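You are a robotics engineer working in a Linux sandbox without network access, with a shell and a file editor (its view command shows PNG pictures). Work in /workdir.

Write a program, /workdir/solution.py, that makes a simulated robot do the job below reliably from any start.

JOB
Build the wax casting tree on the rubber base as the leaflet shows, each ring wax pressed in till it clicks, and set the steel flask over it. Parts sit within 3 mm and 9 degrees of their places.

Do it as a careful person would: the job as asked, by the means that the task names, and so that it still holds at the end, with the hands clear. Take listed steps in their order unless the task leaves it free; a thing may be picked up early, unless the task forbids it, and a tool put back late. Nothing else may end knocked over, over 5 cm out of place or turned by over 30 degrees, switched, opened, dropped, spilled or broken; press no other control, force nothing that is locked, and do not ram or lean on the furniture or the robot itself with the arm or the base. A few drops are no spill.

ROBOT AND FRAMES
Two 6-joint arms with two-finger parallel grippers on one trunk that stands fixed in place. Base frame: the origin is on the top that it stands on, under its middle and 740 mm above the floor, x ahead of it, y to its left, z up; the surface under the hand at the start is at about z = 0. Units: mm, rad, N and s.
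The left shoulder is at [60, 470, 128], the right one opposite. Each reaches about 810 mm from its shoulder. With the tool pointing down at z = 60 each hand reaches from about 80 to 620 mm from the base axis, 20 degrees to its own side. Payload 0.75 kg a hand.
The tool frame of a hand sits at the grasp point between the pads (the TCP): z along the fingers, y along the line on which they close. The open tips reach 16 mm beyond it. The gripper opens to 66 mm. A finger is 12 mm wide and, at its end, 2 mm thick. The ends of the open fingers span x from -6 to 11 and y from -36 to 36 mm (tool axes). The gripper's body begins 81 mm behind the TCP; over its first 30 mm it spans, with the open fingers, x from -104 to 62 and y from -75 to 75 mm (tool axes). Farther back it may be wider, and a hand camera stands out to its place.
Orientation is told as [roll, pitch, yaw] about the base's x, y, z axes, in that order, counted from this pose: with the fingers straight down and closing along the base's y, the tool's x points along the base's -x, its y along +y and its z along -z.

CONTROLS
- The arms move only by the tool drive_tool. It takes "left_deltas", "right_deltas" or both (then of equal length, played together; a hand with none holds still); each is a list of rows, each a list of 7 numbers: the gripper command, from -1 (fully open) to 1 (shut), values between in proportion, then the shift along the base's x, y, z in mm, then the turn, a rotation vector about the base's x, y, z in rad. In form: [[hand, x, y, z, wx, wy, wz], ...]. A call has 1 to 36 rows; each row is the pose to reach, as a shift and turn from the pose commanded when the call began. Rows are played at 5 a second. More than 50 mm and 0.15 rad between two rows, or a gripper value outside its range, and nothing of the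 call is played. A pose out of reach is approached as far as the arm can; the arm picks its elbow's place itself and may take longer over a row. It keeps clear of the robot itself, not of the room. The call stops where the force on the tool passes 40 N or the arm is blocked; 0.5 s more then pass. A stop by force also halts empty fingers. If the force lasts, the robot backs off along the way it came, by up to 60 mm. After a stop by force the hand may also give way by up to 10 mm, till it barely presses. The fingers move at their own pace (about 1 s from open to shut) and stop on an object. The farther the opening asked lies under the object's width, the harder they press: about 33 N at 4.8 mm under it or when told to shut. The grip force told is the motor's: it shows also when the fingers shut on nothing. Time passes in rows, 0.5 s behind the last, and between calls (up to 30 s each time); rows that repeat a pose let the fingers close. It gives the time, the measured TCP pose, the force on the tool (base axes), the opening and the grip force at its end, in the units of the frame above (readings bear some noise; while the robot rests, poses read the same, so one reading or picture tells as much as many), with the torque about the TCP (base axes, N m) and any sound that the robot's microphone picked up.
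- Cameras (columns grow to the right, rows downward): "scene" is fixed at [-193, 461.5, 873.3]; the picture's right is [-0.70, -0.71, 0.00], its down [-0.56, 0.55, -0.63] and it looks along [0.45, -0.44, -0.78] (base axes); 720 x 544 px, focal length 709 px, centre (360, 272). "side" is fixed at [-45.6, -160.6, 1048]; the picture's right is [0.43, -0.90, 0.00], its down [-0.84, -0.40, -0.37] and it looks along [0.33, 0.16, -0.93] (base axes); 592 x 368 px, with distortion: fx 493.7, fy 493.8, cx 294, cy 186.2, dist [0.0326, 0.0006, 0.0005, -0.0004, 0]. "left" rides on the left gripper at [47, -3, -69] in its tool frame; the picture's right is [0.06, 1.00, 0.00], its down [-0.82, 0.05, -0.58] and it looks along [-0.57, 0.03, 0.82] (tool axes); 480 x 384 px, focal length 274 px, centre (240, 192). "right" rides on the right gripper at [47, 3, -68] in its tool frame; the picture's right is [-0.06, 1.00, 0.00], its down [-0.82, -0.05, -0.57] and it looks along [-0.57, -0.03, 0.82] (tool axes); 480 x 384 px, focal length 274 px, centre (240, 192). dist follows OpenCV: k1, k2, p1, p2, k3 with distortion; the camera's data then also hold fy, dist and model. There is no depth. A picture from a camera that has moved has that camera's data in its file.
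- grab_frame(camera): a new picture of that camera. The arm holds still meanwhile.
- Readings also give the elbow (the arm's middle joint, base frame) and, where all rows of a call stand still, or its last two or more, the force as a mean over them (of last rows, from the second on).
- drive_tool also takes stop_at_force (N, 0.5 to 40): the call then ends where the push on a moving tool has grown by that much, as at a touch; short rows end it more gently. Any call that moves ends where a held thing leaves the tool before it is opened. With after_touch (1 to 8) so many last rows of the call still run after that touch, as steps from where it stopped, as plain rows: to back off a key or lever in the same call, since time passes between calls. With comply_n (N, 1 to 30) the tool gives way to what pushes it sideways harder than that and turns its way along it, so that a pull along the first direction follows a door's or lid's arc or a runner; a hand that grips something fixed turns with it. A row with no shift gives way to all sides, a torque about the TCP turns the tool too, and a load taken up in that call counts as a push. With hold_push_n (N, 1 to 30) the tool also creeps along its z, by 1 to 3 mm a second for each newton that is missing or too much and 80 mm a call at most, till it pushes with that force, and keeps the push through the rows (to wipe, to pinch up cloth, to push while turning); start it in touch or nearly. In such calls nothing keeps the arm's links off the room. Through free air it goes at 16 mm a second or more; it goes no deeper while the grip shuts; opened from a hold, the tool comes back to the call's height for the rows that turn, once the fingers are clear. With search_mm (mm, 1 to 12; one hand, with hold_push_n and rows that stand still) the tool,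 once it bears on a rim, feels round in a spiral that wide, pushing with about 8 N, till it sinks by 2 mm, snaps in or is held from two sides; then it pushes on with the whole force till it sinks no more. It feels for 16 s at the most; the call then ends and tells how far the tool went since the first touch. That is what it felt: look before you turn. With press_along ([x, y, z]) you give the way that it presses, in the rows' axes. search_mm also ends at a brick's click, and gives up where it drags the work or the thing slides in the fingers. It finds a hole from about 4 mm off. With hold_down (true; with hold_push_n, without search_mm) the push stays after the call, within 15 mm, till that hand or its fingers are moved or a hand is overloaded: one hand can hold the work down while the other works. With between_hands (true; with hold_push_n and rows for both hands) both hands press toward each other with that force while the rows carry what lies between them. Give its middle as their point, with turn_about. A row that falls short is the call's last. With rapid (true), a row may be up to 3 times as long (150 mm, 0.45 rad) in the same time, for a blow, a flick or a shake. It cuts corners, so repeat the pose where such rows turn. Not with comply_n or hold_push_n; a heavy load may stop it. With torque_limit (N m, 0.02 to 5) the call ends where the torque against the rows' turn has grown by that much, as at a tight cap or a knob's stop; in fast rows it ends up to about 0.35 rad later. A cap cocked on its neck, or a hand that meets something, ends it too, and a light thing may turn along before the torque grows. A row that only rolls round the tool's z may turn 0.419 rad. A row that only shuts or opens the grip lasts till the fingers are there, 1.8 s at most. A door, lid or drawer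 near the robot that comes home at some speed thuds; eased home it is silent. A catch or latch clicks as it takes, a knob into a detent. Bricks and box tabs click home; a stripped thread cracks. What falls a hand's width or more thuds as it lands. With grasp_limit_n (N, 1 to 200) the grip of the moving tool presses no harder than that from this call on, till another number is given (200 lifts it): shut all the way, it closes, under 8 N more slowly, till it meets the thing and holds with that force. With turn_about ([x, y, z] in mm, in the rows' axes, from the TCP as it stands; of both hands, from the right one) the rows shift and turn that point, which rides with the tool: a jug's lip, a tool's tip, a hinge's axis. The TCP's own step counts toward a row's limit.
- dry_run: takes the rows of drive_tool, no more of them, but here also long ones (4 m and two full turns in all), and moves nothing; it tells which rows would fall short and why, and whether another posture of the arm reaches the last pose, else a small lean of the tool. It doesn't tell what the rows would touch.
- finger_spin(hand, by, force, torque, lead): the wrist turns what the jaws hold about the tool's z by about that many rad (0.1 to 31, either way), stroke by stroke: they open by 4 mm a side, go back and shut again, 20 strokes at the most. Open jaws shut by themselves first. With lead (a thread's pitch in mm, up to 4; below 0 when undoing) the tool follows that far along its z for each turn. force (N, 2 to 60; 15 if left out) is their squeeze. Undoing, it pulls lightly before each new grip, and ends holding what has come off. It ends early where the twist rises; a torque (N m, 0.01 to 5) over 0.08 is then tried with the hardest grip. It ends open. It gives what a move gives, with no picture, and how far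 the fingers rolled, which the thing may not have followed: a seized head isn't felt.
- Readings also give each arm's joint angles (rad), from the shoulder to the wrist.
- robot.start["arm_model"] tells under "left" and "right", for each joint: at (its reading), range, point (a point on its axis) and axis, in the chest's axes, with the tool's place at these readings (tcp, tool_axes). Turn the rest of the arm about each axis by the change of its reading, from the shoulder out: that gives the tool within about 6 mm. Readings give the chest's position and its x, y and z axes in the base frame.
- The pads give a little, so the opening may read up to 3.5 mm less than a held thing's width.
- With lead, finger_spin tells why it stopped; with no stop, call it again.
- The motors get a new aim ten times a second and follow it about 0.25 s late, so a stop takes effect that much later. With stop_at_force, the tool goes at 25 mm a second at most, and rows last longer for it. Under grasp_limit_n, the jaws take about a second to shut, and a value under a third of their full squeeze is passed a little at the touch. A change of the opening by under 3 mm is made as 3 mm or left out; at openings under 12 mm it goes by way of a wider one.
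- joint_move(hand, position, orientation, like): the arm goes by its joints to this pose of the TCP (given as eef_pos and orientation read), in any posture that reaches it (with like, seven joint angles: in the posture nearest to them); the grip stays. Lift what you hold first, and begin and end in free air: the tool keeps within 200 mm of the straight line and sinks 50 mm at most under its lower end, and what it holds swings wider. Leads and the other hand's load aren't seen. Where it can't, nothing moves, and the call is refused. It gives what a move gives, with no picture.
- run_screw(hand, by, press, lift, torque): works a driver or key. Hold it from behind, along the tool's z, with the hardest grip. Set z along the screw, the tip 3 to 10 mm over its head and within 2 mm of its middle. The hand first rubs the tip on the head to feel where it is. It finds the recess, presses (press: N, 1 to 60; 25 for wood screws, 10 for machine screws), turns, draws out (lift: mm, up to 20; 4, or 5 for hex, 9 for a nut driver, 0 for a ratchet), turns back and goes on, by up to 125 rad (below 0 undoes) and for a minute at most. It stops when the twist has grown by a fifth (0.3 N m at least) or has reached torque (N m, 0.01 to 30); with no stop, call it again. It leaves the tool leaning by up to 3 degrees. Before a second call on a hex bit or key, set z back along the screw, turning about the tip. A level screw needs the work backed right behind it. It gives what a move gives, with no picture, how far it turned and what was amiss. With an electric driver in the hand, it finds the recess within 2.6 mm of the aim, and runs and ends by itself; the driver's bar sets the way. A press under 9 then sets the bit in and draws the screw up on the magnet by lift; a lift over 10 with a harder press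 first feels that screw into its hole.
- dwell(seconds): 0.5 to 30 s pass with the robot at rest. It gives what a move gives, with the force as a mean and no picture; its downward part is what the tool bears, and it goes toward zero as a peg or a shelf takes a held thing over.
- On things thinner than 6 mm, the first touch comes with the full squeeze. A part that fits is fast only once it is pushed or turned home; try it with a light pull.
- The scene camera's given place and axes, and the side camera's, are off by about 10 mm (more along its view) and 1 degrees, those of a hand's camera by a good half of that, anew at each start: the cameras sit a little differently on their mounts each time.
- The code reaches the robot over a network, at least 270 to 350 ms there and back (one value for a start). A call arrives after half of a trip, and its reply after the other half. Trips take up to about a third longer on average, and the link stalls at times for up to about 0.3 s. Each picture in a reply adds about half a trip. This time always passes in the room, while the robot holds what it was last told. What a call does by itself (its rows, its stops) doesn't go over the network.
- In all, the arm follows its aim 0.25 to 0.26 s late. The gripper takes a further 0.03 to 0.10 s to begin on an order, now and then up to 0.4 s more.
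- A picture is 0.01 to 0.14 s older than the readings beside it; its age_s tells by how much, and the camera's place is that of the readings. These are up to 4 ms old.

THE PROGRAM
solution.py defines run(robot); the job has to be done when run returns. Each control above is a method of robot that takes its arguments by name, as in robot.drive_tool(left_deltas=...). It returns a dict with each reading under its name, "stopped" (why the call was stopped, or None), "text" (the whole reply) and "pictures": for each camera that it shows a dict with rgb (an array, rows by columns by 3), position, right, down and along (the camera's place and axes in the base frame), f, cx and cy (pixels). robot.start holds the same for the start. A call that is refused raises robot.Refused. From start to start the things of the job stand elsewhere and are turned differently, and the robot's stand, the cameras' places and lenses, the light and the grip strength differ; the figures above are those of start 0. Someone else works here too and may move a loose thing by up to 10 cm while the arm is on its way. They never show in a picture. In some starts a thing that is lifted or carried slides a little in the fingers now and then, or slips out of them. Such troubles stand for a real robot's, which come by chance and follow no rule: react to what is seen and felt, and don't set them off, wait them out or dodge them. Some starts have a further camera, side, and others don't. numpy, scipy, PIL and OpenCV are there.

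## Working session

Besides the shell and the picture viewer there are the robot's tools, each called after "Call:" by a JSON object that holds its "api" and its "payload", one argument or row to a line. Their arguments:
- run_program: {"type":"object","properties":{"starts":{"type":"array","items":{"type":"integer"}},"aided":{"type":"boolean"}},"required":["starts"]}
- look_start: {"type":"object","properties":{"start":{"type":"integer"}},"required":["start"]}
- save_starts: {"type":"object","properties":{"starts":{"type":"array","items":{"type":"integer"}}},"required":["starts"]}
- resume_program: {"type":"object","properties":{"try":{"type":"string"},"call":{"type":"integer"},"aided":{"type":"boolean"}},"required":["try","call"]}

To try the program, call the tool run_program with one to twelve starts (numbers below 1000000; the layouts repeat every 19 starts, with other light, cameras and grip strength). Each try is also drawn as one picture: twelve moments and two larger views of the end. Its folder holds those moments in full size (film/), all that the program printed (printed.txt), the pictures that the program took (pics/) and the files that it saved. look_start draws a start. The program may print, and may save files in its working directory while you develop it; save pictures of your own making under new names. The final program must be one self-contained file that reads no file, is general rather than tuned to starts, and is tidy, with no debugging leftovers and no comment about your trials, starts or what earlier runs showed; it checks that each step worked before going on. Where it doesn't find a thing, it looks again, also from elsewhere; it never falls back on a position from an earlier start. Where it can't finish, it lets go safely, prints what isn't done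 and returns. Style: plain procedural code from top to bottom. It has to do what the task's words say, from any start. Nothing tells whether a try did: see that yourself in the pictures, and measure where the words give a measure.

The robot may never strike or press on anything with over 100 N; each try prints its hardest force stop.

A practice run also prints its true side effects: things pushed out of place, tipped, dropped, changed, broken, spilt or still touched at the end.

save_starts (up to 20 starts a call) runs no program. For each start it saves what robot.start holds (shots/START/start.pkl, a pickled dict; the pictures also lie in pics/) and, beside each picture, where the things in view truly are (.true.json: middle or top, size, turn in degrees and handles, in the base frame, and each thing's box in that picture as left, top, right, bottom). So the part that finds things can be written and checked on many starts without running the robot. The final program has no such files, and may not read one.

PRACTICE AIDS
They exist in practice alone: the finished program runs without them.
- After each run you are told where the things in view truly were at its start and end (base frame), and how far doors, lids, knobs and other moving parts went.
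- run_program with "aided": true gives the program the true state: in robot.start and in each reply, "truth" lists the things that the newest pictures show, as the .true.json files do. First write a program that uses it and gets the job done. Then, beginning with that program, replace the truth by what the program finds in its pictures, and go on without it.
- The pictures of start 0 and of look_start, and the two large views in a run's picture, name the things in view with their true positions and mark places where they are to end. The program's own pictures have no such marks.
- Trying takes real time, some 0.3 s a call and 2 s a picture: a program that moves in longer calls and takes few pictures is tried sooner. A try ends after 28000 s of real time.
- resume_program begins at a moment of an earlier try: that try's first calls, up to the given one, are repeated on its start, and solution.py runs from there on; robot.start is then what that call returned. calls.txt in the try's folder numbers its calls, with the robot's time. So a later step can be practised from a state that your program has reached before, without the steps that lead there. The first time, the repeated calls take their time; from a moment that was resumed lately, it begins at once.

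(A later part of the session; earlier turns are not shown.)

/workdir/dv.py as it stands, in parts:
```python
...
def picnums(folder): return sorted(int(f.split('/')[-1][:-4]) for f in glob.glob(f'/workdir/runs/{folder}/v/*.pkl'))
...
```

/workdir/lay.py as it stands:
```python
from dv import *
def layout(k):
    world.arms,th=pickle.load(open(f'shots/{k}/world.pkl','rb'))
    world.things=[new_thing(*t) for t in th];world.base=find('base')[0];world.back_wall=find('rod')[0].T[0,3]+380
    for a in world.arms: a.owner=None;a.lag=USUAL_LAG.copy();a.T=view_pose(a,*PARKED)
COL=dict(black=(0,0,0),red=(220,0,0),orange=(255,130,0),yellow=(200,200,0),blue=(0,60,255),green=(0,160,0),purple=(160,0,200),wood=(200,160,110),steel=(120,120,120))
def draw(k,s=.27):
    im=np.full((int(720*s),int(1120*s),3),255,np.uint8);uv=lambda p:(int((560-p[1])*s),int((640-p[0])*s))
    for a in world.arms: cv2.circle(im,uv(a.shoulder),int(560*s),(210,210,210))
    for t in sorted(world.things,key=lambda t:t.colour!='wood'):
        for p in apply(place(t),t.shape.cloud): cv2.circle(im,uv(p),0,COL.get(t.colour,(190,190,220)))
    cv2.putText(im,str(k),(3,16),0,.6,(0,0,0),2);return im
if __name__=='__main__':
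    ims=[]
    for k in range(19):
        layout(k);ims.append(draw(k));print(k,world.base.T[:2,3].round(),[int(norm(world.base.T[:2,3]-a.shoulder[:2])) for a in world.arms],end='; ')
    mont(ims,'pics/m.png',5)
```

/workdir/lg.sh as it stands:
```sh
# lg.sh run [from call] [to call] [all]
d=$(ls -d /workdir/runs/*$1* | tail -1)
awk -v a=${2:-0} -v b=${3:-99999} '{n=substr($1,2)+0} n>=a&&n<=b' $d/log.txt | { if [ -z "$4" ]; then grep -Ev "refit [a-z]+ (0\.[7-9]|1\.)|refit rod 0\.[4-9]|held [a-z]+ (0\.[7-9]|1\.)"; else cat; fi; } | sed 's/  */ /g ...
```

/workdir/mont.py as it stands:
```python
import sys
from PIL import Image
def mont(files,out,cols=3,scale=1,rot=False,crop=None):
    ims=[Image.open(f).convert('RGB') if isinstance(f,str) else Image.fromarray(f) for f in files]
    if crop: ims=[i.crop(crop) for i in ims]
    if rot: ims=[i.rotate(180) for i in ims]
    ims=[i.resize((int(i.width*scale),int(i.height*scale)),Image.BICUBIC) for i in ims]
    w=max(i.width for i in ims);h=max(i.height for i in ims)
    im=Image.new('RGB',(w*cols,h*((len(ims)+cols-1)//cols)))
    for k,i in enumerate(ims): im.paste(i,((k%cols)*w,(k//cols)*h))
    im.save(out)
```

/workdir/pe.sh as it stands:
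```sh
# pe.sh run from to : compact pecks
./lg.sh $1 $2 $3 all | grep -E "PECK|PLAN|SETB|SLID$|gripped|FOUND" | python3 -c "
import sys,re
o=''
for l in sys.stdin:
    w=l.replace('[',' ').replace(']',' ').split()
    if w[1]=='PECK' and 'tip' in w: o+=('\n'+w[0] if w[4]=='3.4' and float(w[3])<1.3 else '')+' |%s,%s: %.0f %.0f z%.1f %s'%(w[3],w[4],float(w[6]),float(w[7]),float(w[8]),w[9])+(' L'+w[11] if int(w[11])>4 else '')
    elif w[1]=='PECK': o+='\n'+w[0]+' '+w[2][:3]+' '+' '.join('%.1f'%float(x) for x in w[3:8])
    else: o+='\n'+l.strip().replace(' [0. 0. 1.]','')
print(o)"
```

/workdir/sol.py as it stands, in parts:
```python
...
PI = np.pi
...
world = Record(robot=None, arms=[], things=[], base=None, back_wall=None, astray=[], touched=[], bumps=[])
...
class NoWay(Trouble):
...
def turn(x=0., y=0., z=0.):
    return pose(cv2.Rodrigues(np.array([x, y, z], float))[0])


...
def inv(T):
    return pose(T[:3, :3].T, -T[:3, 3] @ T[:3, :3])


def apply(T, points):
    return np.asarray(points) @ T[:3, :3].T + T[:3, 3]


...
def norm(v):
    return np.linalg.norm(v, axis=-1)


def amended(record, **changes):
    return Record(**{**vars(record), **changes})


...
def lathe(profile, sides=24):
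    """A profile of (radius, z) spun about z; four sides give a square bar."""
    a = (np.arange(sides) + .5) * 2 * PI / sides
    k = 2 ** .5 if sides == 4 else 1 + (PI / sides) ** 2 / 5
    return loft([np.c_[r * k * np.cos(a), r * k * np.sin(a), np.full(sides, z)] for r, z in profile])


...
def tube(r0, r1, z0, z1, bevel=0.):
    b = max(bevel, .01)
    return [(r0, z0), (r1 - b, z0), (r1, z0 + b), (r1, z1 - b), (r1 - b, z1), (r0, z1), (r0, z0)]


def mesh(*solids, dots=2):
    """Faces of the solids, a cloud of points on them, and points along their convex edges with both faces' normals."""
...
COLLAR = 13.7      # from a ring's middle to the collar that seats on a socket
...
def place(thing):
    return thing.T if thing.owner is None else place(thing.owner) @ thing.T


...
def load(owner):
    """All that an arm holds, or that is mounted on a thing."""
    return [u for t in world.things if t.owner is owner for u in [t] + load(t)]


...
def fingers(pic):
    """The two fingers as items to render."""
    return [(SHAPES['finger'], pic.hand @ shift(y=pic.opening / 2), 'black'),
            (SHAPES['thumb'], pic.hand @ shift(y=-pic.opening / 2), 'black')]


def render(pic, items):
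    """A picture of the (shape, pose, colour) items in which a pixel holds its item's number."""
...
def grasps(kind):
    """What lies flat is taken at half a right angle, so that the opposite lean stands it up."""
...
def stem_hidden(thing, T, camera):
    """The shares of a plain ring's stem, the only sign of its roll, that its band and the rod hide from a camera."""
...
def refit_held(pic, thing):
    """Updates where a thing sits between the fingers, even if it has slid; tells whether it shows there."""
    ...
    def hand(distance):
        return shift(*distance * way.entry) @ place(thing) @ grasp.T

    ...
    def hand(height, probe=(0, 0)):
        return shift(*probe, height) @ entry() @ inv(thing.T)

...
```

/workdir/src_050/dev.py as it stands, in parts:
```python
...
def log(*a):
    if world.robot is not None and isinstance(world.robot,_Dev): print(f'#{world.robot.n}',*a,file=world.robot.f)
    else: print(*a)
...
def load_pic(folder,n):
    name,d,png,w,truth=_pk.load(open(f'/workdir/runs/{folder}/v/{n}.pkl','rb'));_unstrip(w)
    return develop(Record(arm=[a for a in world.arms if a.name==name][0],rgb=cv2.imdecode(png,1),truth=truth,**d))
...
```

```bash
cd /workdir; for k in 150 151 158; do echo == $k; grep -E "SETBACK|FOUND" runs/050_start$k/log.txt | cut -c1-150; done; cat sh2.py; ls runs/050_start151/v | sort -n | tail -8
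```

```text
== 150
#179 SETBACK the blue ring does not show where it was 
#195 FOUND blue None False [  89.54 -178.61   24.75] [-0.32 -0.18  0.93]
#220 SETBACK the blue ring does not show in the fingers 
#231 FOUND blue lying [ 139.02 -215.16    4.  ]
#349 FOUND blue lying [ 170.85 -145.34    4.  ]
== 151
#200 SETBACK the blue ring does not show where it was 
#217 FOUND blue None False [ 43.13 -95.01  23.76] [-0.34 -0.19  0.92]
== 158
#219 SETBACK the blue ring does not show where it was 
#236 FOUND blue None False [271.17 -30.26   8.33] [ 0.   -1.   -0.02]
#303 SETBACK the fingers have no room around the blue ring 
#317 SETBACK the fingers did not get around the blue ring 
#329 SETBACK the fingers have no room around the blue ring 
#341 SETBACK the fingers have no room around the blue ring 
#353 SETBACK the fingers have no room around the blue ring 
#376 SETBACK the fingers did not close on the blue ring 
#385 SETBACK the fingers have no room around the blue ring 
#742 SETBACK a green ring did not click 
#889 SETBACK a purple ring did not click 
from dv import *
ims=[]
for f,n in [a.split(':') for a in sys.argv[3:]]:
    f=sorted(glob.glob(f'runs/*{f}'))[-1][5:];n=min(picnums(f),key=lambda m:abs(m-int(n)));pic=load_pic(f,n)
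    ims.append(overlay(pic,None,float(sys.argv[1]),(apply(pic.hand,[0,0,10]),int(sys.argv[2])) if int(sys.argv[2]) else None))
mont(ims,'pics/m.png',max(1,min(len(ims),1500//ims[0].shape[1])))
860.pkl
862.pkl
865.pkl
867.pkl
870.pkl
872.pkl
879.pkl
883.pkl
```

```bash
cd /workdir && ./py sh2.py 1.5 0 050_start151:883 050_start151:872; ./pe.sh 050_start150 150 232; echo; ./pe.sh 050_start151 170 201; echo;  ./pe.sh 050_start158 190 220
```

```text
#161 gripped blue 21.1 5.8 [2.36 0.21 -2.56 -0.17 0.28 -0.36]
#174 |0.3,3.4: -0 1 z-3.0 t0 |0.3,5.4: 1 1 z-5.7 t1
#179 SETBACK the blue ring does not show where it was
#195 FOUND blue None False [89.54 -178.61 24.75] [-0.32 -0.18 0.93]
#195 PLAN blue left 42 None [79.42 -168.42 46.52] 7.2 [0.48 0. -0.88]
#207 gripped blue 6.5 22.1 [1.15 0.41 1.44 -0.22 0.09 0.09]
#220 SETBACK the blue ring does not show in the fingers
#231 FOUND blue lying [139.02 -215.16 4. ]

 |0.3,5.3: 0 1 z-4.6 t1
#174 PLAN blue right 34 None [39.59 -110.7 46.17] 21.3 [-0. -0.71 -0.71]
#185 gripped blue 20.9 6.4 [-1.81 0.55 0.84 -0.3 -0.14 0.21]
#195 |0.3,3.4: -0 1 z-1.4 t1 |0.3,5.4: 1 0 z-5.6 t0
#200 SETBACK the blue ring does not show where it was


#196 |0.3,3.4: -0 -1 z-0.6 t8
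#203 |0.3,3.4: -2 2 z-2.1 t8 |1.3,3.4: -2 2 z-1.9 t6 |2.3,3.4: -3 1 z-3.8 t-0 |2.3,5.0: -4 0 z-7.1 t1
#216 |0.3,3.4: -3 2 z-6.2 t3
#219 SETBACK the blue ring does not show where it was
```

View /workdir/pics/m.png

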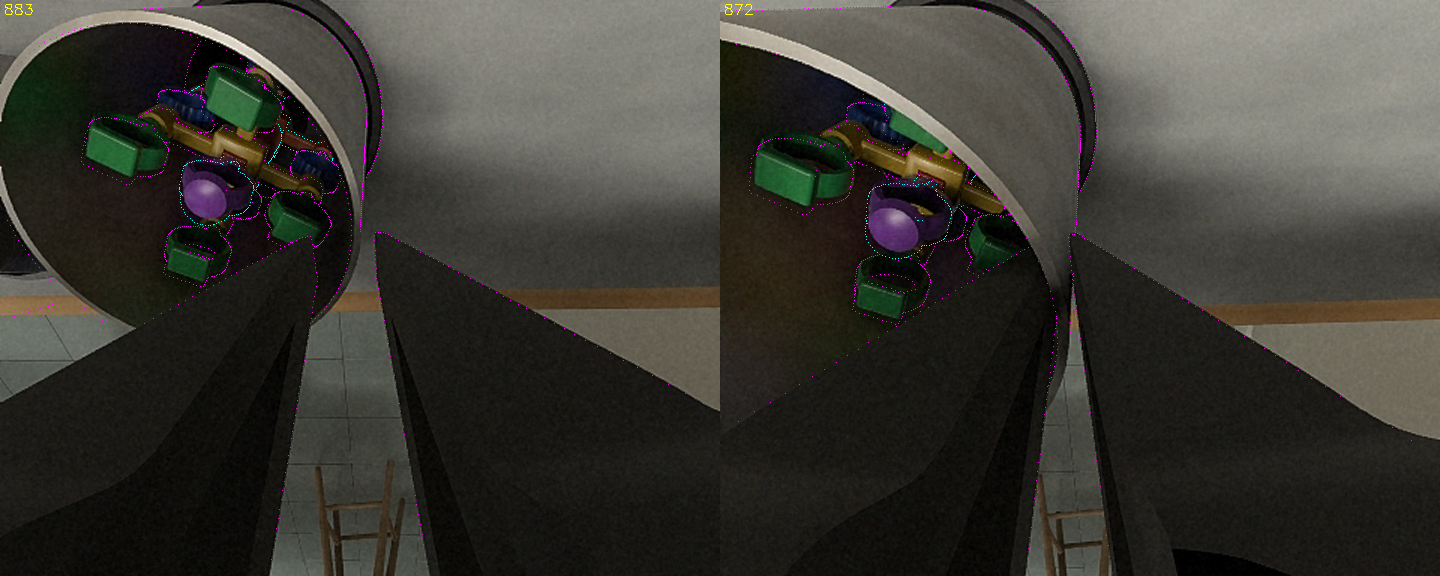

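```bash
cd /workdir && ./lg.sh 050_start150 148 179 all | grep -v refit; ./lg.sh 050_start151 185 200 all | grep -v "refit [br]"; ./py sh2.py 2.6 70 050_start150:163 050_start150:171 050_start150:174 050_start150:176 050_start151:187 050_start151:191 050_start151:195 050_start151:197 050_start158:196 050_start158:203 050_start158:212 050_start158:216
```

```text
#148 CHECKPOINT mounted real 418s sim 288s
#148 PLAN blue right 36 None [79.93 -165.91 49.14] 21.3 [0. 0.61 -0.8 ] [0. 0. 1.]
#161 gripped blue 21.1 5.8 [2.36 0.21 -2.56 -0.17 0.28 -0.36]
#164 held blue 0.94 198 0.001 [-0.07 0.04 0.47 -0.01 -0.06 0.18]
#164 CHECKPOINT picked real 445s sim 320s
#167 slid? 0.92 0.062 > 0.98 0.067 0.4
#167 held blue 0.92 188 0.062 [0.12 -0.02 0.58 -0.02 0.17 -0.1 ]
#170 held blue 0.89 187 0.002 [0.01 0.05 0.62 -0.33 -0.42 0.13]
#170 PEEK [-1.5 -1.5 0. ]
#174 held blue 0.94 184 0.001 [0.07 0.04 0.52 -0.25 -0.19 0.22]
#174 PECK blue 0.3 3.4 tip [-0.4 0.69 -3.04] t0 lean 0 [0.33 -2.98]
#176 held blue 0.96 191 0.002 [0.04 0.04 0.59 -0.36 -0.26 0.25]
#176 PECK blue 0.3 5.4 tip [0.58 0.83 -5.68] t1 lean 0 [-0.31 -5.6 ]
#179 SETBACK the blue ring does not show where it was 
#179 CHECKPOINT setback real 489s sim 355s
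#185 gripped blue 20.9 6.4 [-1.81 0.55 0.84 -0.3 -0.14 0.21]
#188 slid? 0.93 0.037 > 0.93 0.041 0.9
#188 held blue 0.93 213 0.037 [-0.8 -0.05 0.37 -2.12 -1.92 -1.85]
#188 CHECKPOINT picked real 504s sim 358s
#190 slid? 0.78 0.037 > 0.91 0.043 1.4
#190 held blue 0.78 196 0.037 [-1.26 0.27 0.05 -0.49 -1.57 -0.14]
#192 slid? 0.79 0.034 > 0.92 0.023 0.9
#192 held blue 0.79 212 0.034 [-1.17 0.11 -0.08 -0.27 -1.48 -0.25]
#192 PEEK [-1.5 0. 0. ]
#195 slid? 0.79 0.023 > 0.93 0.010 0.8
#195 held blue 0.79 208 0.023 [-1.21 0.02 0.06 0.64 -1.14 0.29]
#195 PECK blue 0.3 3.4 tip [-0.41 0.66 -1.41] t1 lean 1 [0.29 -2.16]
#197 held blue 0.80 209 0.020 [-1.16 0.11 -0.01 0.06 -1.05 -0.01]
#197 PECK blue 0.3 5.4 tip [0.62 0.46 -5.57] t0 lean 1 [-0.23 -6. ]
#200 SETBACK the blue ring does not show where it was 
#200 CHECKPOINT setback real 532s sim 382s
```

View /workdir/pics/m.png

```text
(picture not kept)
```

```bash
cd /workdir; cat t53.py; ./py t53.py '0[45]*' 2>&1 | tail -40
```

```text
import glob,re,collections,sys
S=collections.defaultdict(lambda:[0,0,0,[]])
for f in sorted(glob.glob('runs/'+(sys.argv[1] if sys.argv[1:] else '04[34689]')+'_*/log.txt')):
    cur=None
    for l in open(f):
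        w=l.replace('[',' ').replace(']',' ').split()
        if len(w)<2: continue
        if w[1]=='PLAN':
            cur=None
            if w[2] in('blue','green','purple') and w[5]=='None' and w[6]!='False':
                cur=dict(k=(w[2],w[9],'%.2f %.2f'%(float(w[10])+0,float(w[11])+0)),p=0,c=w[4],n=w[0])
        if not cur: continue
        if w[1]=='PEEK': cur['p']+=1
        if cur['p'] and (w[1]=='SETBACK' or w[1:3]==['CHECKPOINT','mounted']):
            s=S[cur['k']];s[0]+=1;s[1]+=cur['p']
            if w[1]=='SETBACK': s[2]+=1;s[3].append(f[5:8]+'_'+f.split('start')[1][:-8]+cur['n']+'c'+cur['c'])
            cur=None
for k,v in sorted(S.items()): print(*k,'n',v[0],'pecks %.2f'%(v[1]/v[0]),'fail',v[2],*v[3])
blue 21.3 0.00 -0.25 n 12 pecks 1.08 fail 0
blue 21.3 0.00 -0.48 n 12 pecks 2.33 fail 3 040_36#205c25 041_36#130c14 050_158#126c31
blue 21.3 0.00 -0.61 n 12 pecks 1.33 fail 1 040_33#286c17
blue 21.3 0.00 -0.71 n 27 pecks 1.30 fail 1 050_151#174c34
blue 21.3 0.00 -0.72 n 3 pecks 1.33 fail 1 041_35#126c29
blue 21.3 0.00 -0.81 n 39 pecks 1.21 fail 10 041_35#177c27 041_35#223c27 041_35#306c31 041_35#536c20 041_36#265c19 045_99#782c38 045_99#838c40 045_99#877c39 045_99#911c39 049_140#280c27
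blue 21.3 0.00 0.00 n 14 pecks 1.21 fail 0
blue 21.3 0.00 0.25 n 57 pecks 1.98 fail 5 043_47#358c9 045_99#187c9 045_99#340c9 045_99#488c10 045_99#644c10
blue 21.3 0.00 0.48 n 4 pecks 1.25 fail 0
blue 21.3 0.00 0.61 n 5 pecks 1.00 fail 2 043_55#235c36 050_150#148c36
blue 21.3 0.00 0.71 n 5 pecks 1.60 fail 0
blue 21.3 0.00 0.72 n 4 pecks 1.00 fail 0
blue 21.3 0.00 0.81 n 3 pecks 4.33 fail 3 041_33#164c32 041_33#411c26 041_35#436c34
blue 7.2 -0.25 0.00 n 5 pecks 1.00 fail 0
blue 7.2 -0.48 0.00 n 87 pecks 1.13 fail 4 041_28#159c25 041_28#201c25 041_28#248c8 049_144#310c129
blue 7.2 0.00 0.00 n 5 pecks 1.40 fail 0
blue 7.2 0.25 0.00 n 32 pecks 1.62 fail 7 044_62#172c24 044_64#127c27 049_144#128c26 049_144#172c28 049_145#141c23 049_145#188c24 049_145#247c24
blue 7.2 0.48 0.00 n 21 pecks 1.38 fail 1 050_150#195c42
blue 7.4 0.00 0.00 n 15 pecks 1.47 fail 4 040_25#132c7 040_30#131c6 040_31#211c6 040_31#252c6
blue 7.4 0.25 0.00 n 3 pecks 2.33 fail 1 040_30#243c9
blue 7.4 0.48 0.00 n 4 pecks 1.00 fail 0
green 21.3 0.00 -0.61 n 3 pecks 1.33 fail 0
green 21.3 0.00 -0.71 n 19 pecks 1.00 fail 0
green 21.3 0.00 -0.81 n 238 pecks 1.07 fail 3 043_55#646c17 049_146#519c16 049_149#698c16
green 9.8 0.00 0.00 n 1 pecks 1.00 fail 0
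purple 14 -0.48 0.00 n 1 pecks 1.00 fail 0
purple 21.3 0.00 -0.61 n 6 pecks 1.00 fail 1 043_46#1088c22
purple 21.3 0.00 -0.71 n 2 pecks 1.00 fail 0
purple 21.3 0.00 -0.81 n 54 pecks 1.80 fail 7 043_46#622c21 043_46#813c21 043_46#984c21 044_73#668c22 044_75#667c19 046_111#684c21 049_149#883c22
```

```bash
cd /workdir && cat pl.py pla.sh; cat > t59.py <<'EOF'
from dv import *
import dv
pic=load_pic('050_start150',164);arm=pic.arm;ring=load(arm)[0]
band=mesh(apply(turn(x=PI / 2), lathe(tube(8.5, 10.52, -3.55, 3.55, .5), 40)))
seen=set()
for g in grasps('blue'):
    if g.cost>=10 or g.T[2,2]>-.4: continue
    p=amended(pic,opening=g.width);T=pic.hand@inv(g.T)
    def vis(a):
        full=render(p,[(ring.shape,T@turn(y=a),'blue')]+fingers(p))==1;b=render(p,[(band,T,'blue')]+fingers(p))==1
        return (full&~b).sum()
    key=(g.width,round(g.T[2,0],2),round(g.T[2,1],2))
    if key in seen: continue
    seen.add(key)
    print(key,'tilt %.2f'%-np.arcsin(-g.T[2,0]),'cost',g.cost,'hidden %.2f'%stem_hidden(ring,T,p.T)[0],[vis(a) for a in (-.6,-.3,0,.3,.6)])
EOF
./py t59.py | sed 's/np.int64//g; s/np.float64//g'
```

```text
from lay import *
import json
def sim(k):
    layout(k);base=world.base;t0=time.time()
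    tr=[t for t in json.load(open(f'shots/{k}/pics/000_scene.true.json'))['things'] if 'base' in t['name']]
    if tr: base.T=on_table(*base.T[:2,3],np.radians(tr[0]['yaw']))
    choose_front();out=[]
    steps=[('rod','red',shift(z=6)),('runner','orange',shift(z=22))]+[('blue','blue',shift(*Q,34+COLLAR)) for Q in SOCKETS]+[('spacer','red',shift(z=34)),('runner','yellow',shift(z=68))]+[('green','green',shift(*Q,80+COLLAR)) for Q in SOCKETS]+[('purple','purple',shift(z=82+COLLAR)@QUARTERS[1]),('flask','steel',shift(z=6))]
    for kind,col,seat in steps[:int(__import__('os').environ.get('N',99))]:
        s=kind[:2].upper()+':'
        for i in range(4):
            try: p=plan_step(loose(kind,col),base.T@seat,dict(rod=42,runner=108-seat[2,3],spacer=74,flask=130).get(kind,33))
            except Trouble: s+='FAIL';t=loose(kind,col)[0];put(t,base.T@seat,base);break
            if p.goal is None:
                import dv,lay
                def sd(arm,thing,T): put(thing,T,None);print(T[:3,3],T[2,:3])
                dv.set_down=sd;p.arm.T=p.thing.T@p.grasp.T;p.arm.opening=2;put(p.thing,p.thing.T,p.arm);get_rid_of(p.arm,p.thing);s+='ASIDE';continue
            lean=np.arccos(-(p.goal@p.grasp.T)[2,2].clip(-1,1))
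            if kind=='blue' and not p.rest: s+=f'[{p.grasp.width:.0f} {np.arcsin(p.grasp.T[2,0]):.2f}]'
            s+=f'{p.arm.name[0]}{p.cost:.0f}'+('>' if p.rest else f'/{lean:.1f}'.replace('0.','.').replace('/.0',''))
            if p.rest: p.thing.T=p.goal;come_to_rest(p.thing)
            else: put(p.thing,base.T@seat,base);break
        out.append(s)
    print(k,f'{time.time()-t0:.0f}s',' '.join(out),flush=True)
for k in sys.argv[1:]: sim(int(k))
export OMP_NUM_THREADS=1 OPENBLAS_NUM_THREADS=1; (python3 pl.py 0 1 2 3 4 5 6 7 8 9 > /tmp/a.txt 2>&1 &  python3 pl.py 10 11 12 13 14 15 16 17 18 > /tmp/b.txt 2>&1; wait); cat /tmp/a.txt /tmp/b.txt
(21.3, (-0.0), (0.0)) tilt -0.00 cost 0.0 hidden 0.68 [(122), (83), (59), (87), (126)]
(21.3, (0.25), (0.0)) tilt 0.25 cost 0.0 hidden 0.87 [(23), (19), (16), (24), (28)]
(21.3, (-0.25), (0.0)) tilt -0.25 cost 0.0 hidden 0.00 [(236), (193), (159), (193), (239)]
(21.3, (0.48), (0.0)) tilt 0.50 cost 0.0 hidden 0.80 [(2), (1), (0), (5), (3)]
(21.3, (-0.48), (0.0)) tilt -0.50 cost 0.0 hidden 0.00 [(331), (300), (265), (307), (331)]
(21.3, (0.61), (0.0)) tilt 0.65 cost 2 hidden 0.86 [(29), (21), (17), (17), (30)]
(21.3, (0.71), (0.0)) tilt 0.78 cost 2 hidden 0.92 [(66), (47), (33), (48), (68)]
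(21.3, (0.81), (0.0)) tilt 0.95 cost 2 hidden 0.49 [(131), (103), (70), (104), (138)]
(7.2, (-0.0), (0.0)) tilt -0.00 cost 0.0 hidden 0.82 [(3), (2), (0), (67), (254)]
(7.2, (0.25), (0.0)) tilt 0.25 cost 0.0 hidden 0.83 [(3), (2), (0), (4), (90)]
(7.2, (-0.25), (0.0)) tilt -0.25 cost 0.0 hidden 0.82 [(1), (1), (34), (215), (385)]
(7.2, (0.48), (0.0)) tilt 0.50 cost 0.0 hidden 0.88 [(28), (2), (0), (2), (3)]
(7.2, (-0.48), (0.0)) tilt -0.50 cost 0.0 hidden 0.00 [(4), (12), (179), (360), (482)]
```

```bash
cd /workdir && cat > t60.py <<'EOF'
from dv import *
band=mesh(apply(turn(x=PI / 2), lathe(tube(8.5, 10.52, -3.55, 3.55, .5), 40)))
A=np.arange(-9,10)*.1
def scan(pic,ring):
    T=place(ring);oth=fingers(pic)
    b=render(pic,[(band,T,'blue')]+oth)>0
    return np.array([(pic.masks['blue'][(render(pic,[(ring.shape,T@turn(y=a),'blue')])==1)&~b]-.5).sum() for a in A])
if __name__=='__main__':
  for s in sys.argv[1:]:
    run,ns=s.split(':')
    for n in ns.split(','):
        pic=load_pic(run,int(n));ring=load(pic.arm)[0]
        import dv;dv.log=lambda *a:0
        refit_held(pic,ring)
        print(run,n,' '.join('%3d'%v for v in scan(pic,ring)))
EOF
./py t60.py 050_start150:164,167,170,174,176 050_start151:188,190,192,195,197
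```

```text
050_start150 164  -6 -11 -13 -14 -12 -10 -10  -9  -6   0  -5  -8 -13 -11 -12 -13 -11 -11  -6
050_start150 167  -1  -4  -6  -9  -7  -9  -6  -7  -7  -7  -9  -6  -6  -8 -10  -9  -8  -5  -3
050_start150 170   0  -3  -8  -6  -4   0  -5  -5  -5  -6  -7  -5  -5  -8  -9  -8  -6  -5   0
050_start150 174   0  -3  -6  -4  -3   0  -3  -5  -4  -5  -4  -5  -4  -7  -7  -8  -8  -4  -1
050_start150 176   0  -3  -6  -3  -2   0  -3  -6  -5  -6  -3  -5  -4  -7  -7  -7  -7  -4  -1
050_start151 188 -17 -19 -20 -23 -17 -15 -12  -8  -4   4  -4 -13 -18 -26 -28 -24 -22 -18 -13
050_start151 190   3   4   6   9  16  14   4  -6 -10  -9  -5  -3   0   1   1  -6 -12 -10 -12
050_start151 192   7   6   9  12  19   9  -1  -7 -10  -8  -3   1   2   4   0  -4 -11  -8  -9
050_start151 195   5   8  12  17  17   7  -2  -9 -10 -11  -8  -9  -8  -8 -11 -16 -18 -14 -10
050_start151 197   6   9  13  19  20  13   1  -6 -10 -10 -10  -8  -7  -8  -9 -14 -15 -12 -11
```

```bash
cd /workdir && cat > t61.py <<'EOF'
from t60 import *
import dv,re
dv.log=lambda *a:0
for f in sorted(glob.glob('runs/'+sys.argv[1]+'_*/log.txt')):
    run=f.split('/')[1];seq=[];cur=None
    for l in open(f):
        w=l.replace('[',' ').replace(']',' ').split()
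        if len(w)<2: continue
        if w[1]=='PLAN': cur=dict(n=w[0],pics=[],p=0) if w[2]=='blue' and w[5]=='None' and w[6]!='False' else None
        if not cur: continue
        if w[1]=='held': cur['pics'].append(int(w[0][1:]))
        if w[1]=='PEEK': cur['p']+=1
        if cur['p'] and (w[1]=='SETBACK' or w[1:3]==['CHECKPOINT','mounted']):
            out=[];top=0
            for n in cur['pics'][:3]+cur['pics'][-1:]:
                pic=load_pic(run,n);ring=load(pic.arm)[0];refit_held(pic,ring);s=scan(pic,ring)
                d=s.max()-s[8:11].max();top=max(top,min(d,s.max()+3))
                out.append('%.1f:%.0f/%.0f'%(A[s.argmax()],s.max(),s[8:11].max()))
            if top>3 or w[1]=='SETBACK' or cur['p']>2: print(run[:4]+run[9:],cur['n'],'w%.0f t%.2f'%(ring.width,np.arcsin(inv(ring.T)[2,0])),'pecks',cur['p'],'FAIL'*(w[1]=='SETBACK'),*out,flush=True)
            cur=None
EOF
(./py t61.py '04[69]' > /tmp/a.txt 2>&1 & ./py t61.py '0[45][08]' > /tmp/b.txt 2>&1; wait); cat /tmp/a.txt; grep -v "^040" /tmp/b.txt
```

```text
046_106 #121 w6 t-0.48 pecks 1  0.0:57/57 0.0:66/66 0.0:89/89 -0.2:28/12
046_106 #170 w6 t-0.53 pecks 1  0.0:66/66 0.0:45/45 -0.1:44/44 -0.3:21/6
046_108 #134 w7 t-0.55 pecks 1  0.0:63/63 0.0:54/54 0.1:52/52 0.2:32/13
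046_108 #160 w6 t-0.55 pecks 1  0.0:63/63 -0.1:56/56 -0.1:54/54 -0.2:31/13
046_108 #187 w6 t-0.51 pecks 1  0.0:67/67 0.0:84/84 0.0:106/106 0.2:28/12
046_109 #160 w20 t0.90 pecks 5  0.0:-3/-3 0.2:12/4 0.2:3/-6 0.0:-1/-1
046_109 #252 w20 t0.78 pecks 1  -0.9:-10/-14 0.2:16/5 0.3:16/-0 0.3:4/-6
046_109 #286 w20 t0.90 pecks 2  -0.9:-9/-12 0.1:9/9 0.2:11/0 0.9:-4/-6
046_110 #121 w6 t-0.50 pecks 1  0.0:73/73 0.0:87/87 0.0:101/101 -0.2:33/14
046_110 #182 w6 t-0.52 pecks 1  0.0:71/71 -0.1:54/54 -0.1:42/42 -0.3:23/0
046_110 #209 w6 t-0.52 pecks 1  0.0:79/79 0.0:89/89 0.0:99/99 -0.2:26/6
046_114 #101 w7 t-0.56 pecks 1  0.0:58/58 0.0:58/58 0.0:73/73 0.2:12/-13
046_114 #125 w6 t-0.54 pecks 1  0.0:54/54 0.1:33/33 0.1:42/42 0.2:25/6
046_114 #151 w6 t-0.58 pecks 1  0.0:61/61 0.0:45/45 0.0:40/40 -0.3:14/-12
046_115 #101 w7 t-0.52 pecks 1  0.0:62/62 0.0:72/72 0.0:84/84 -0.3:14/-3
046_115 #150 w7 t-0.55 pecks 1  0.0:59/59 -0.1:45/45 -0.1:52/52 -0.3:21/-8
046_115 #174 w21 t-0.27 pecks 1  0.0:39/39 -0.7:29/21 0.0:28/28 0.0:18/18
046_116 #168 w7 t-0.51 pecks 1  0.0:76/76 -0.1:50/50 -0.1:48/48 -0.2:21/8
049_140 #164 w7 t-0.54 pecks 1  0.0:96/96 0.0:70/70 -0.1:71/71 -0.3:26/-4
049_140 #280 w21 t-0.60 pecks 1 FAIL 0.0:165/165 0.0:220/220 0.9:-11/-35 0.0:184/184
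049_141 #102 w7 t-0.48 pecks 1  0.0:69/69 0.0:70/70 0.0:82/82 0.2:19/3
049_142 #124 w7 t-0.53 pecks 1  0.0:71/71 0.0:44/44 0.0:48/48 0.3:12/-10
049_143 #138 w6 t-0.51 pecks 1  0.0:72/72 0.0:44/44 0.1:49/49 0.2:13/-1
049_143 #161 w6 t-0.53 pecks 1  0.0:74/74 -0.1:49/49 -0.1:48/48 -0.2:20/4
049_144 #104 w6 t-0.47 pecks 1  0.0:75/75 0.0:84/84 0.0:86/86 -0.2:26/14
049_144 #128 w6 t0.22 pecks 1 FAIL -0.3:0/0 -0.3:0/0 -0.1:1/1 0.0:0/0
049_144 #172 w6 t0.22 pecks 1 FAIL -0.3:0/0 -0.9:75/0 0.6:1/0 -0.9:140/0
049_144 #216 w6 t0.22 pecks 1  0.0:0/0 0.2:1/0 -0.5:31/2 -0.9:134/0
049_144 #310 w6 t0.32 pecks 2 FAIL -0.2:0/-1 0.1:2/2 -0.2:1/1 -0.5:14/3
049_145 #115 w6 t-0.49 pecks 1  0.0:68/68 0.0:72/72 0.0:84/84 -0.2:24/8
049_145 #141 w7 t0.20 pecks 1 FAIL 0.0:0/0 -0.3:0/0 -0.3:2/1 -0.2:0/0
049_145 #188 w6 t0.19 pecks 2 FAIL 0.0:0/0 -0.9:107/0 -0.2:0/0 -0.9:101/0
049_145 #247 w6 t0.20 pecks 2 FAIL 0.0:0/0 -0.9:102/0 -0.7:50/0 -0.9:73/1
049_145 #354 w21 t0.98 pecks 1  0.0:58/58 0.0:46/46 -0.4:74/58 0.8:34/-4
049_146 #144 w6 t-0.50 pecks 1  0.0:58/58 0.1:39/39 0.0:34/34 0.2:20/3
049_146 #169 w6 t-0.54 pecks 1  0.0:46/46 0.0:37/37 -0.1:45/45 -0.2:24/9
049_147 #156 w21 t0.65 pecks 1  0.0:1/1 0.1:2/2 0.3:-3/-4 -0.5:4/-3
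049_147 #211 w21 t0.66 pecks 4  0.0:2/2 -0.1:5/5 0.0:5/5 -0.3:-5/-7
049_148 #102 w6 t-0.52 pecks 1  0.0:60/60 0.0:59/59 0.0:64/64 -0.3:10/-13
049_148 #157 w6 t-0.51 pecks 1  0.0:58/58 0.0:32/32 -0.1:36/36 -0.2:25/12
048_118 #171 w6 t-0.51 pecks 1  0.0:53/53 0.0:44/44 -0.1:42/42 -0.2:28/17
048_118 #195 w21 t-0.22 pecks 1  0.0:30/30 -0.9:14/10 0.0:26/26 0.0:10/10
048_119 #146 w7 t-0.51 pecks 1  0.0:66/66 0.1:39/39 0.1:46/46 0.2:18/5
048_119 #204 w6 t-0.50 pecks 1  0.0:67/67 0.0:65/65 0.0:72/72 0.3:11/-10
048_122 #125 w6 t-0.49 pecks 1  0.0:76/76 0.0:86/86 0.0:99/99 0.2:13/-10
048_122 #208 w21 t-0.26 pecks 1  0.0:52/52 0.9:68/44 0.0:56/56 0.0:28/28
048_123 #124 w6 t-0.52 pecks 1  0.0:72/72 0.0:46/46 0.0:46/46 0.2:18/2
048_124 #139 w7 t-0.53 pecks 1  0.0:50/50 0.1:45/45 0.1:36/36 0.2:13/-4
048_124 #166 w6 t-0.52 pecks 1  0.0:47/47 -0.1:36/36 -0.1:38/38 -0.3:12/-7
048_126 #128 w6 t-0.51 pecks 1  0.0:48/48 0.0:63/63 0.0:72/72 -0.2:10/-12
048_126 #157 w21 t0.50 pecks 1  0.1:0/0 -0.9:2/0 -0.8:4/-1 -0.6:4/2
048_130 #150 w20 t0.70 pecks 1  0.0:-0/-0 0.4:5/-3 -0.4:8/-1 0.4:8/-1
048_130 #316 w20 t0.80 pecks 1  0.0:10/10 0.1:-3/-3 -0.1:11/11 0.9:2/-6
048_132 #133 w7 t-0.33 pecks 1  0.0:7/7 0.1:3/3 0.0:6/6 0.2:1/-14
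048_132 #162 w6 t0.49 pecks 1  0.0:0/0 0.6:3/1 0.6:6/2 0.6:5/2
048_132 #188 w7 t-0.49 pecks 1  0.0:81/81 0.0:93/93 0.0:101/101 0.2:12/-8
048_136 #124 w6 t-0.48 pecks 1  0.0:63/63 0.0:66/66 0.0:90/90 -0.2:28/13
048_136 #180 w7 t-0.61 pecks 1  0.0:92/92 0.0:74/74 -0.1:58/58 -0.3:33/21
048_136 #211 w7 t-0.48 pecks 1  0.0:70/70 0.0:59/59 0.0:98/98 -0.2:28/16
050_150 #148 w21 t0.65 pecks 1 FAIL 0.0:-0/-0 -0.9:-2/-7 -0.9:-0/-5 -0.4:1/-4
050_150 #195 w6 t-0.43 pecks 1 FAIL 0.0:38/38 0.0:50/50 -0.9:-0/-40 -0.9:-0/-40
050_150 #258 w21 t0.93 pecks 1  0.0:36/36 0.0:9/9 -0.7:68/39 -0.7:68/12
050_150 #286 w6 t-0.36 pecks 2  0.0:6/6 -0.1:5/5 -0.1:2/2 -0.2:2/-10
050_151 #106 w21 t0.35 pecks 4  -0.9:1/0 0.1:3/3 -0.9:3/1 0.6:-2/-4
050_151 #174 w21 t0.80 pecks 1 FAIL 0.0:4/4 -0.5:17/-6 -0.5:19/-3 -0.5:21/-10
050_151 #238 w21 t0.96 pecks 1  0.0:18/18 0.0:26/26 0.0:26/26 -0.6:37/2
050_151 #293 w6 t-0.61 pecks 3  0.0:137/137 0.0:123/123 0.0:124/124 -0.3:47/5
050_152 #104 w6 t-0.49 pecks 1  0.0:60/60 0.0:63/63 0.0:93/93 0.2:27/11
050_152 #128 w7 t-0.53 pecks 1  0.0:57/57 0.0:46/46 0.1:38/38 0.2:33/18
050_152 #152 w6 t-0.51 pecks 1  0.0:61/61 -0.1:44/44 -0.1:44/44 -0.2:30/20
050_153 #102 w6 t-0.51 pecks 1  0.0:52/52 0.0:73/73 0.0:74/74 -0.3:10/-9
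050_153 #155 w6 t-0.53 pecks 1  0.1:53/53 0.0:46/46 -0.1:62/62 -0.3:20/-7
050_154 #210 w6 t-0.52 pecks 1  0.0:65/65 -0.1:45/45 -0.1:40/40 -0.3:23/0
050_155 #117 w6 t-0.48 pecks 1  0.0:69/69 0.0:83/83 0.0:109/109 -0.2:31/14
050_155 #175 w6 t-0.57 pecks 1  0.0:83/83 0.0:88/88 -0.1:60/60 -0.3:34/-0
050_155 #201 w7 t-0.49 pecks 1  0.0:88/88 -0.1:69/69 0.0:109/109 -0.2:25/4
050_156 #172 w6 t-0.48 pecks 1  0.0:36/36 0.0:21/21 0.0:22/22 -0.2:8/-8
050_157 #128 w6 t-0.52 pecks 1  0.0:55/55 0.1:35/35 0.1:46/46 0.2:23/8
050_157 #183 w6 t-0.49 pecks 1  0.0:56/56 0.0:59/59 0.0:72/72 0.2:26/16
050_158 #126 w21 t0.51 pecks 9 FAIL 0.0:0/0 -0.9:1/1 0.8:2/1 0.9:2/0
050_158 #266 w7 t-0.51 pecks 1  0.0:71/71 0.0:51/51 -0.1:48/48 -0.2:20/6
050_159 #159 w7 t-0.50 pecks 1  0.0:41/41 -0.1:28/28 -0.1:41/41 -0.2:22/4
```

```bash
cd /workdir && cat >> t59.py <<'EOF'
print()
seen=set()
for g in grasps('blue'):
    if g.cost>=10 or g.T[2,2]>-.4: continue
    key=(g.width,round(g.T[2,0],2),round(g.T[2,1],2))
    if key in seen: continue
    seen.add(key)
    out=[]
    for run in ('050_start150','050_start151','050_start158'):
      load_pic(run,picnums(run)[25])
      for a in world.arms:
        eye=(g.T@a.camera)[:3,3];stem=ring.shape.centres[ring.shape.centres[:,2]<-COLLAR-1]
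        L=np.linspace(stem,eye,120)
        out.append('%.2f'%((abs(L[...,1])<3.6)&(norm(L[...,::2])<10.6)).any(0).mean())
    print(key,*out)
EOF
./py t59.py | sed 's/np.int64//g; s/np.float64//g' | tail -13; N=6 sh pla.sh | cut -c1-200
```

```text
(21.3, (-0.0), (0.0)) 0.29 0.44 0.38 0.31 0.38 0.33
(21.3, (0.25), (0.0)) 1.00 1.00 1.00 0.94 1.00 1.00
(21.3, (-0.25), (0.0)) 0.10 0.15 0.15 0.10 0.15 0.10
(21.3, (0.48), (0.0)) 1.00 1.00 1.00 1.00 1.00 1.00
(21.3, (-0.48), (0.0)) 0.00 0.00 0.00 0.00 0.00 0.00
(21.3, (0.61), (0.0)) 1.00 1.00 1.00 1.00 1.00 1.00
(21.3, (0.71), (0.0)) 0.92 0.77 0.90 0.98 0.90 0.94
(21.3, (0.81), (0.0)) 0.38 0.33 0.38 0.56 0.38 0.38
(7.2, (-0.0), (0.0)) 1.00 1.00 1.00 1.00 1.00 1.00
(7.2, (0.25), (0.0)) 1.00 1.00 1.00 1.00 1.00 1.00
(7.2, (-0.25), (0.0)) 0.38 0.62 0.48 0.38 0.48 0.38
(7.2, (0.48), (0.0)) 1.00 1.00 1.00 1.00 1.00 1.00
(7.2, (-0.48), (0.0)) 0.00 0.10 0.06 0.00 0.06 0.00
0 5s RO:l5 RU:l8 BL:[7 -0.50]l12/.5 BL:[7 -0.50]l11/.5 BL:[7 -0.50]l12/.5 BL:[21 -0.25]l9/.3
1 14s RO:l5 RU:l9 BL:[21 -0.25]l9/.3 BL:[21 0.78]l35/.8 BL:[7 -0.50]l11/.5 BL:[21 -0.25]l9/.3
2 4s RO:l5 RU:l8 BL:[7 -0.50]l20/.5 BL:[21 0.65]l32/.6 BL:[7 -0.50]l15/.5 BL:[21 -0.25]l9/.3
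3 8s RO:l5 RU:l11/.3 BL:[7 -0.50]l13/.5 BL:[21 0.78]r37/.8 BL:[7 -0.50]l12/.5 BL:[7 -0.50]l14/.5
4 16s RO:l5 RU:l8 BL:[21 -0.25]l10/.3 BL:[21 0.78]l33/.8 BL:[7 -0.50]l12/.5 BL:[21 -0.25]l9/.3
5 8s RO:l5 RU:l8 BL:[21 -0.25]l9/.3 BL:[7 -0.50]l11/.5 BL:[7 -0.50]l39/.5 BL:[7 -0.50]l13/.5
6 16s RO:l5 RU:l8 BL:[7 -0.50]l13/.5 BL:[21 0.78]l35/.8 BL:[7 -0.50]l11/.5 BL:[21 -0.25]l9/.3
7 15s RO:l5 RU:l8 BL:[21 -0.25]l9/.3 BL:[21 0.78]l34/.8 BL:[7 -0.50]l11/.5 BL:[21 -0.25]l9/.3
8 6s RO:l5 RU:l9 BL:[7 -0.50]l15/.5 BL:[21 0.78]l36/.8 BL:[21 0.65]l36/.6 BL:[21 -0.25]l10/.3
9 10s RO:l5 RU:l8 BL:[21 -0.25]l9/.3 BL:[7 -0.50]l11/.5 BL:[7 -0.50]l40/.5 BL:[21 -0.25]l9/.3
10 5s RO:l5 RU:l8 BL:[21 -0.25]l9/.3 BL:[7 -0.50]l12/.5 BL:[7 -0.50]l11/.5 BL:[21 -0.25]l9/.3
11 10s RO:l5 RU:l8 BL:[7 -0.50]l12/.5 BL:[21 0.65]l35/.6 BL:[7 -0.50]l11/.5 BL:[21 -0.25]l10/.3
12 18s RO:l6 RU:l10/.3 BL:[7 -0.50]l20/.5 BL:[21 0.65]l32/.7 BL:[7 -0.50]l18/.5 BL:[21 -0.25]l11/.3
13 5s RO:l5 RU:r8 BL:[21 -0.25]l9/.3 BL:[7 -0.50]l11/.5 BL:[7 -0.50]l11/.5 BL:[7 -0.50]l13/.5
14 24s RO:r12/.5 RU:l11>r8 BL:[21 0.65]r32/.6 BL:[21 0.78]r44/.8 BL:[21 0.78]l38/.8 BL:[21 0.78]l36/.8
15 13s RO:l8/.3 RU:l10/.3 BL:[7 -0.50]l13/.5 BL:l39>[21 0.95]r24/.9 BL:[7 -0.50]l11/.5 BL:[7 -0.50]l13/.5
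16 43s RO:r13/.8 RU:l14>r8 BL:[21 0.65]r34/.6 BL:[21 0.78]r43/.8 BL:l44>[21 0.95]r29/.9 BL:l44>[21 0.95]r28/.9
17 9s RO:r10/.5 RU:l13/.3 BL:[7 -0.50]l14/.5 BL:[21 0.78]r36/.8 BL:[21 0.78]r43/.8 BL:[21 0.50]l37/.5
18 12s RO:l10/.3 RU:r8 BL:[21 0.78]r35/.8 BL:[21 0.78]r37/.8 BL:[7 -0.50]l41/.5 BL:[7 -0.50]l14/.5
```

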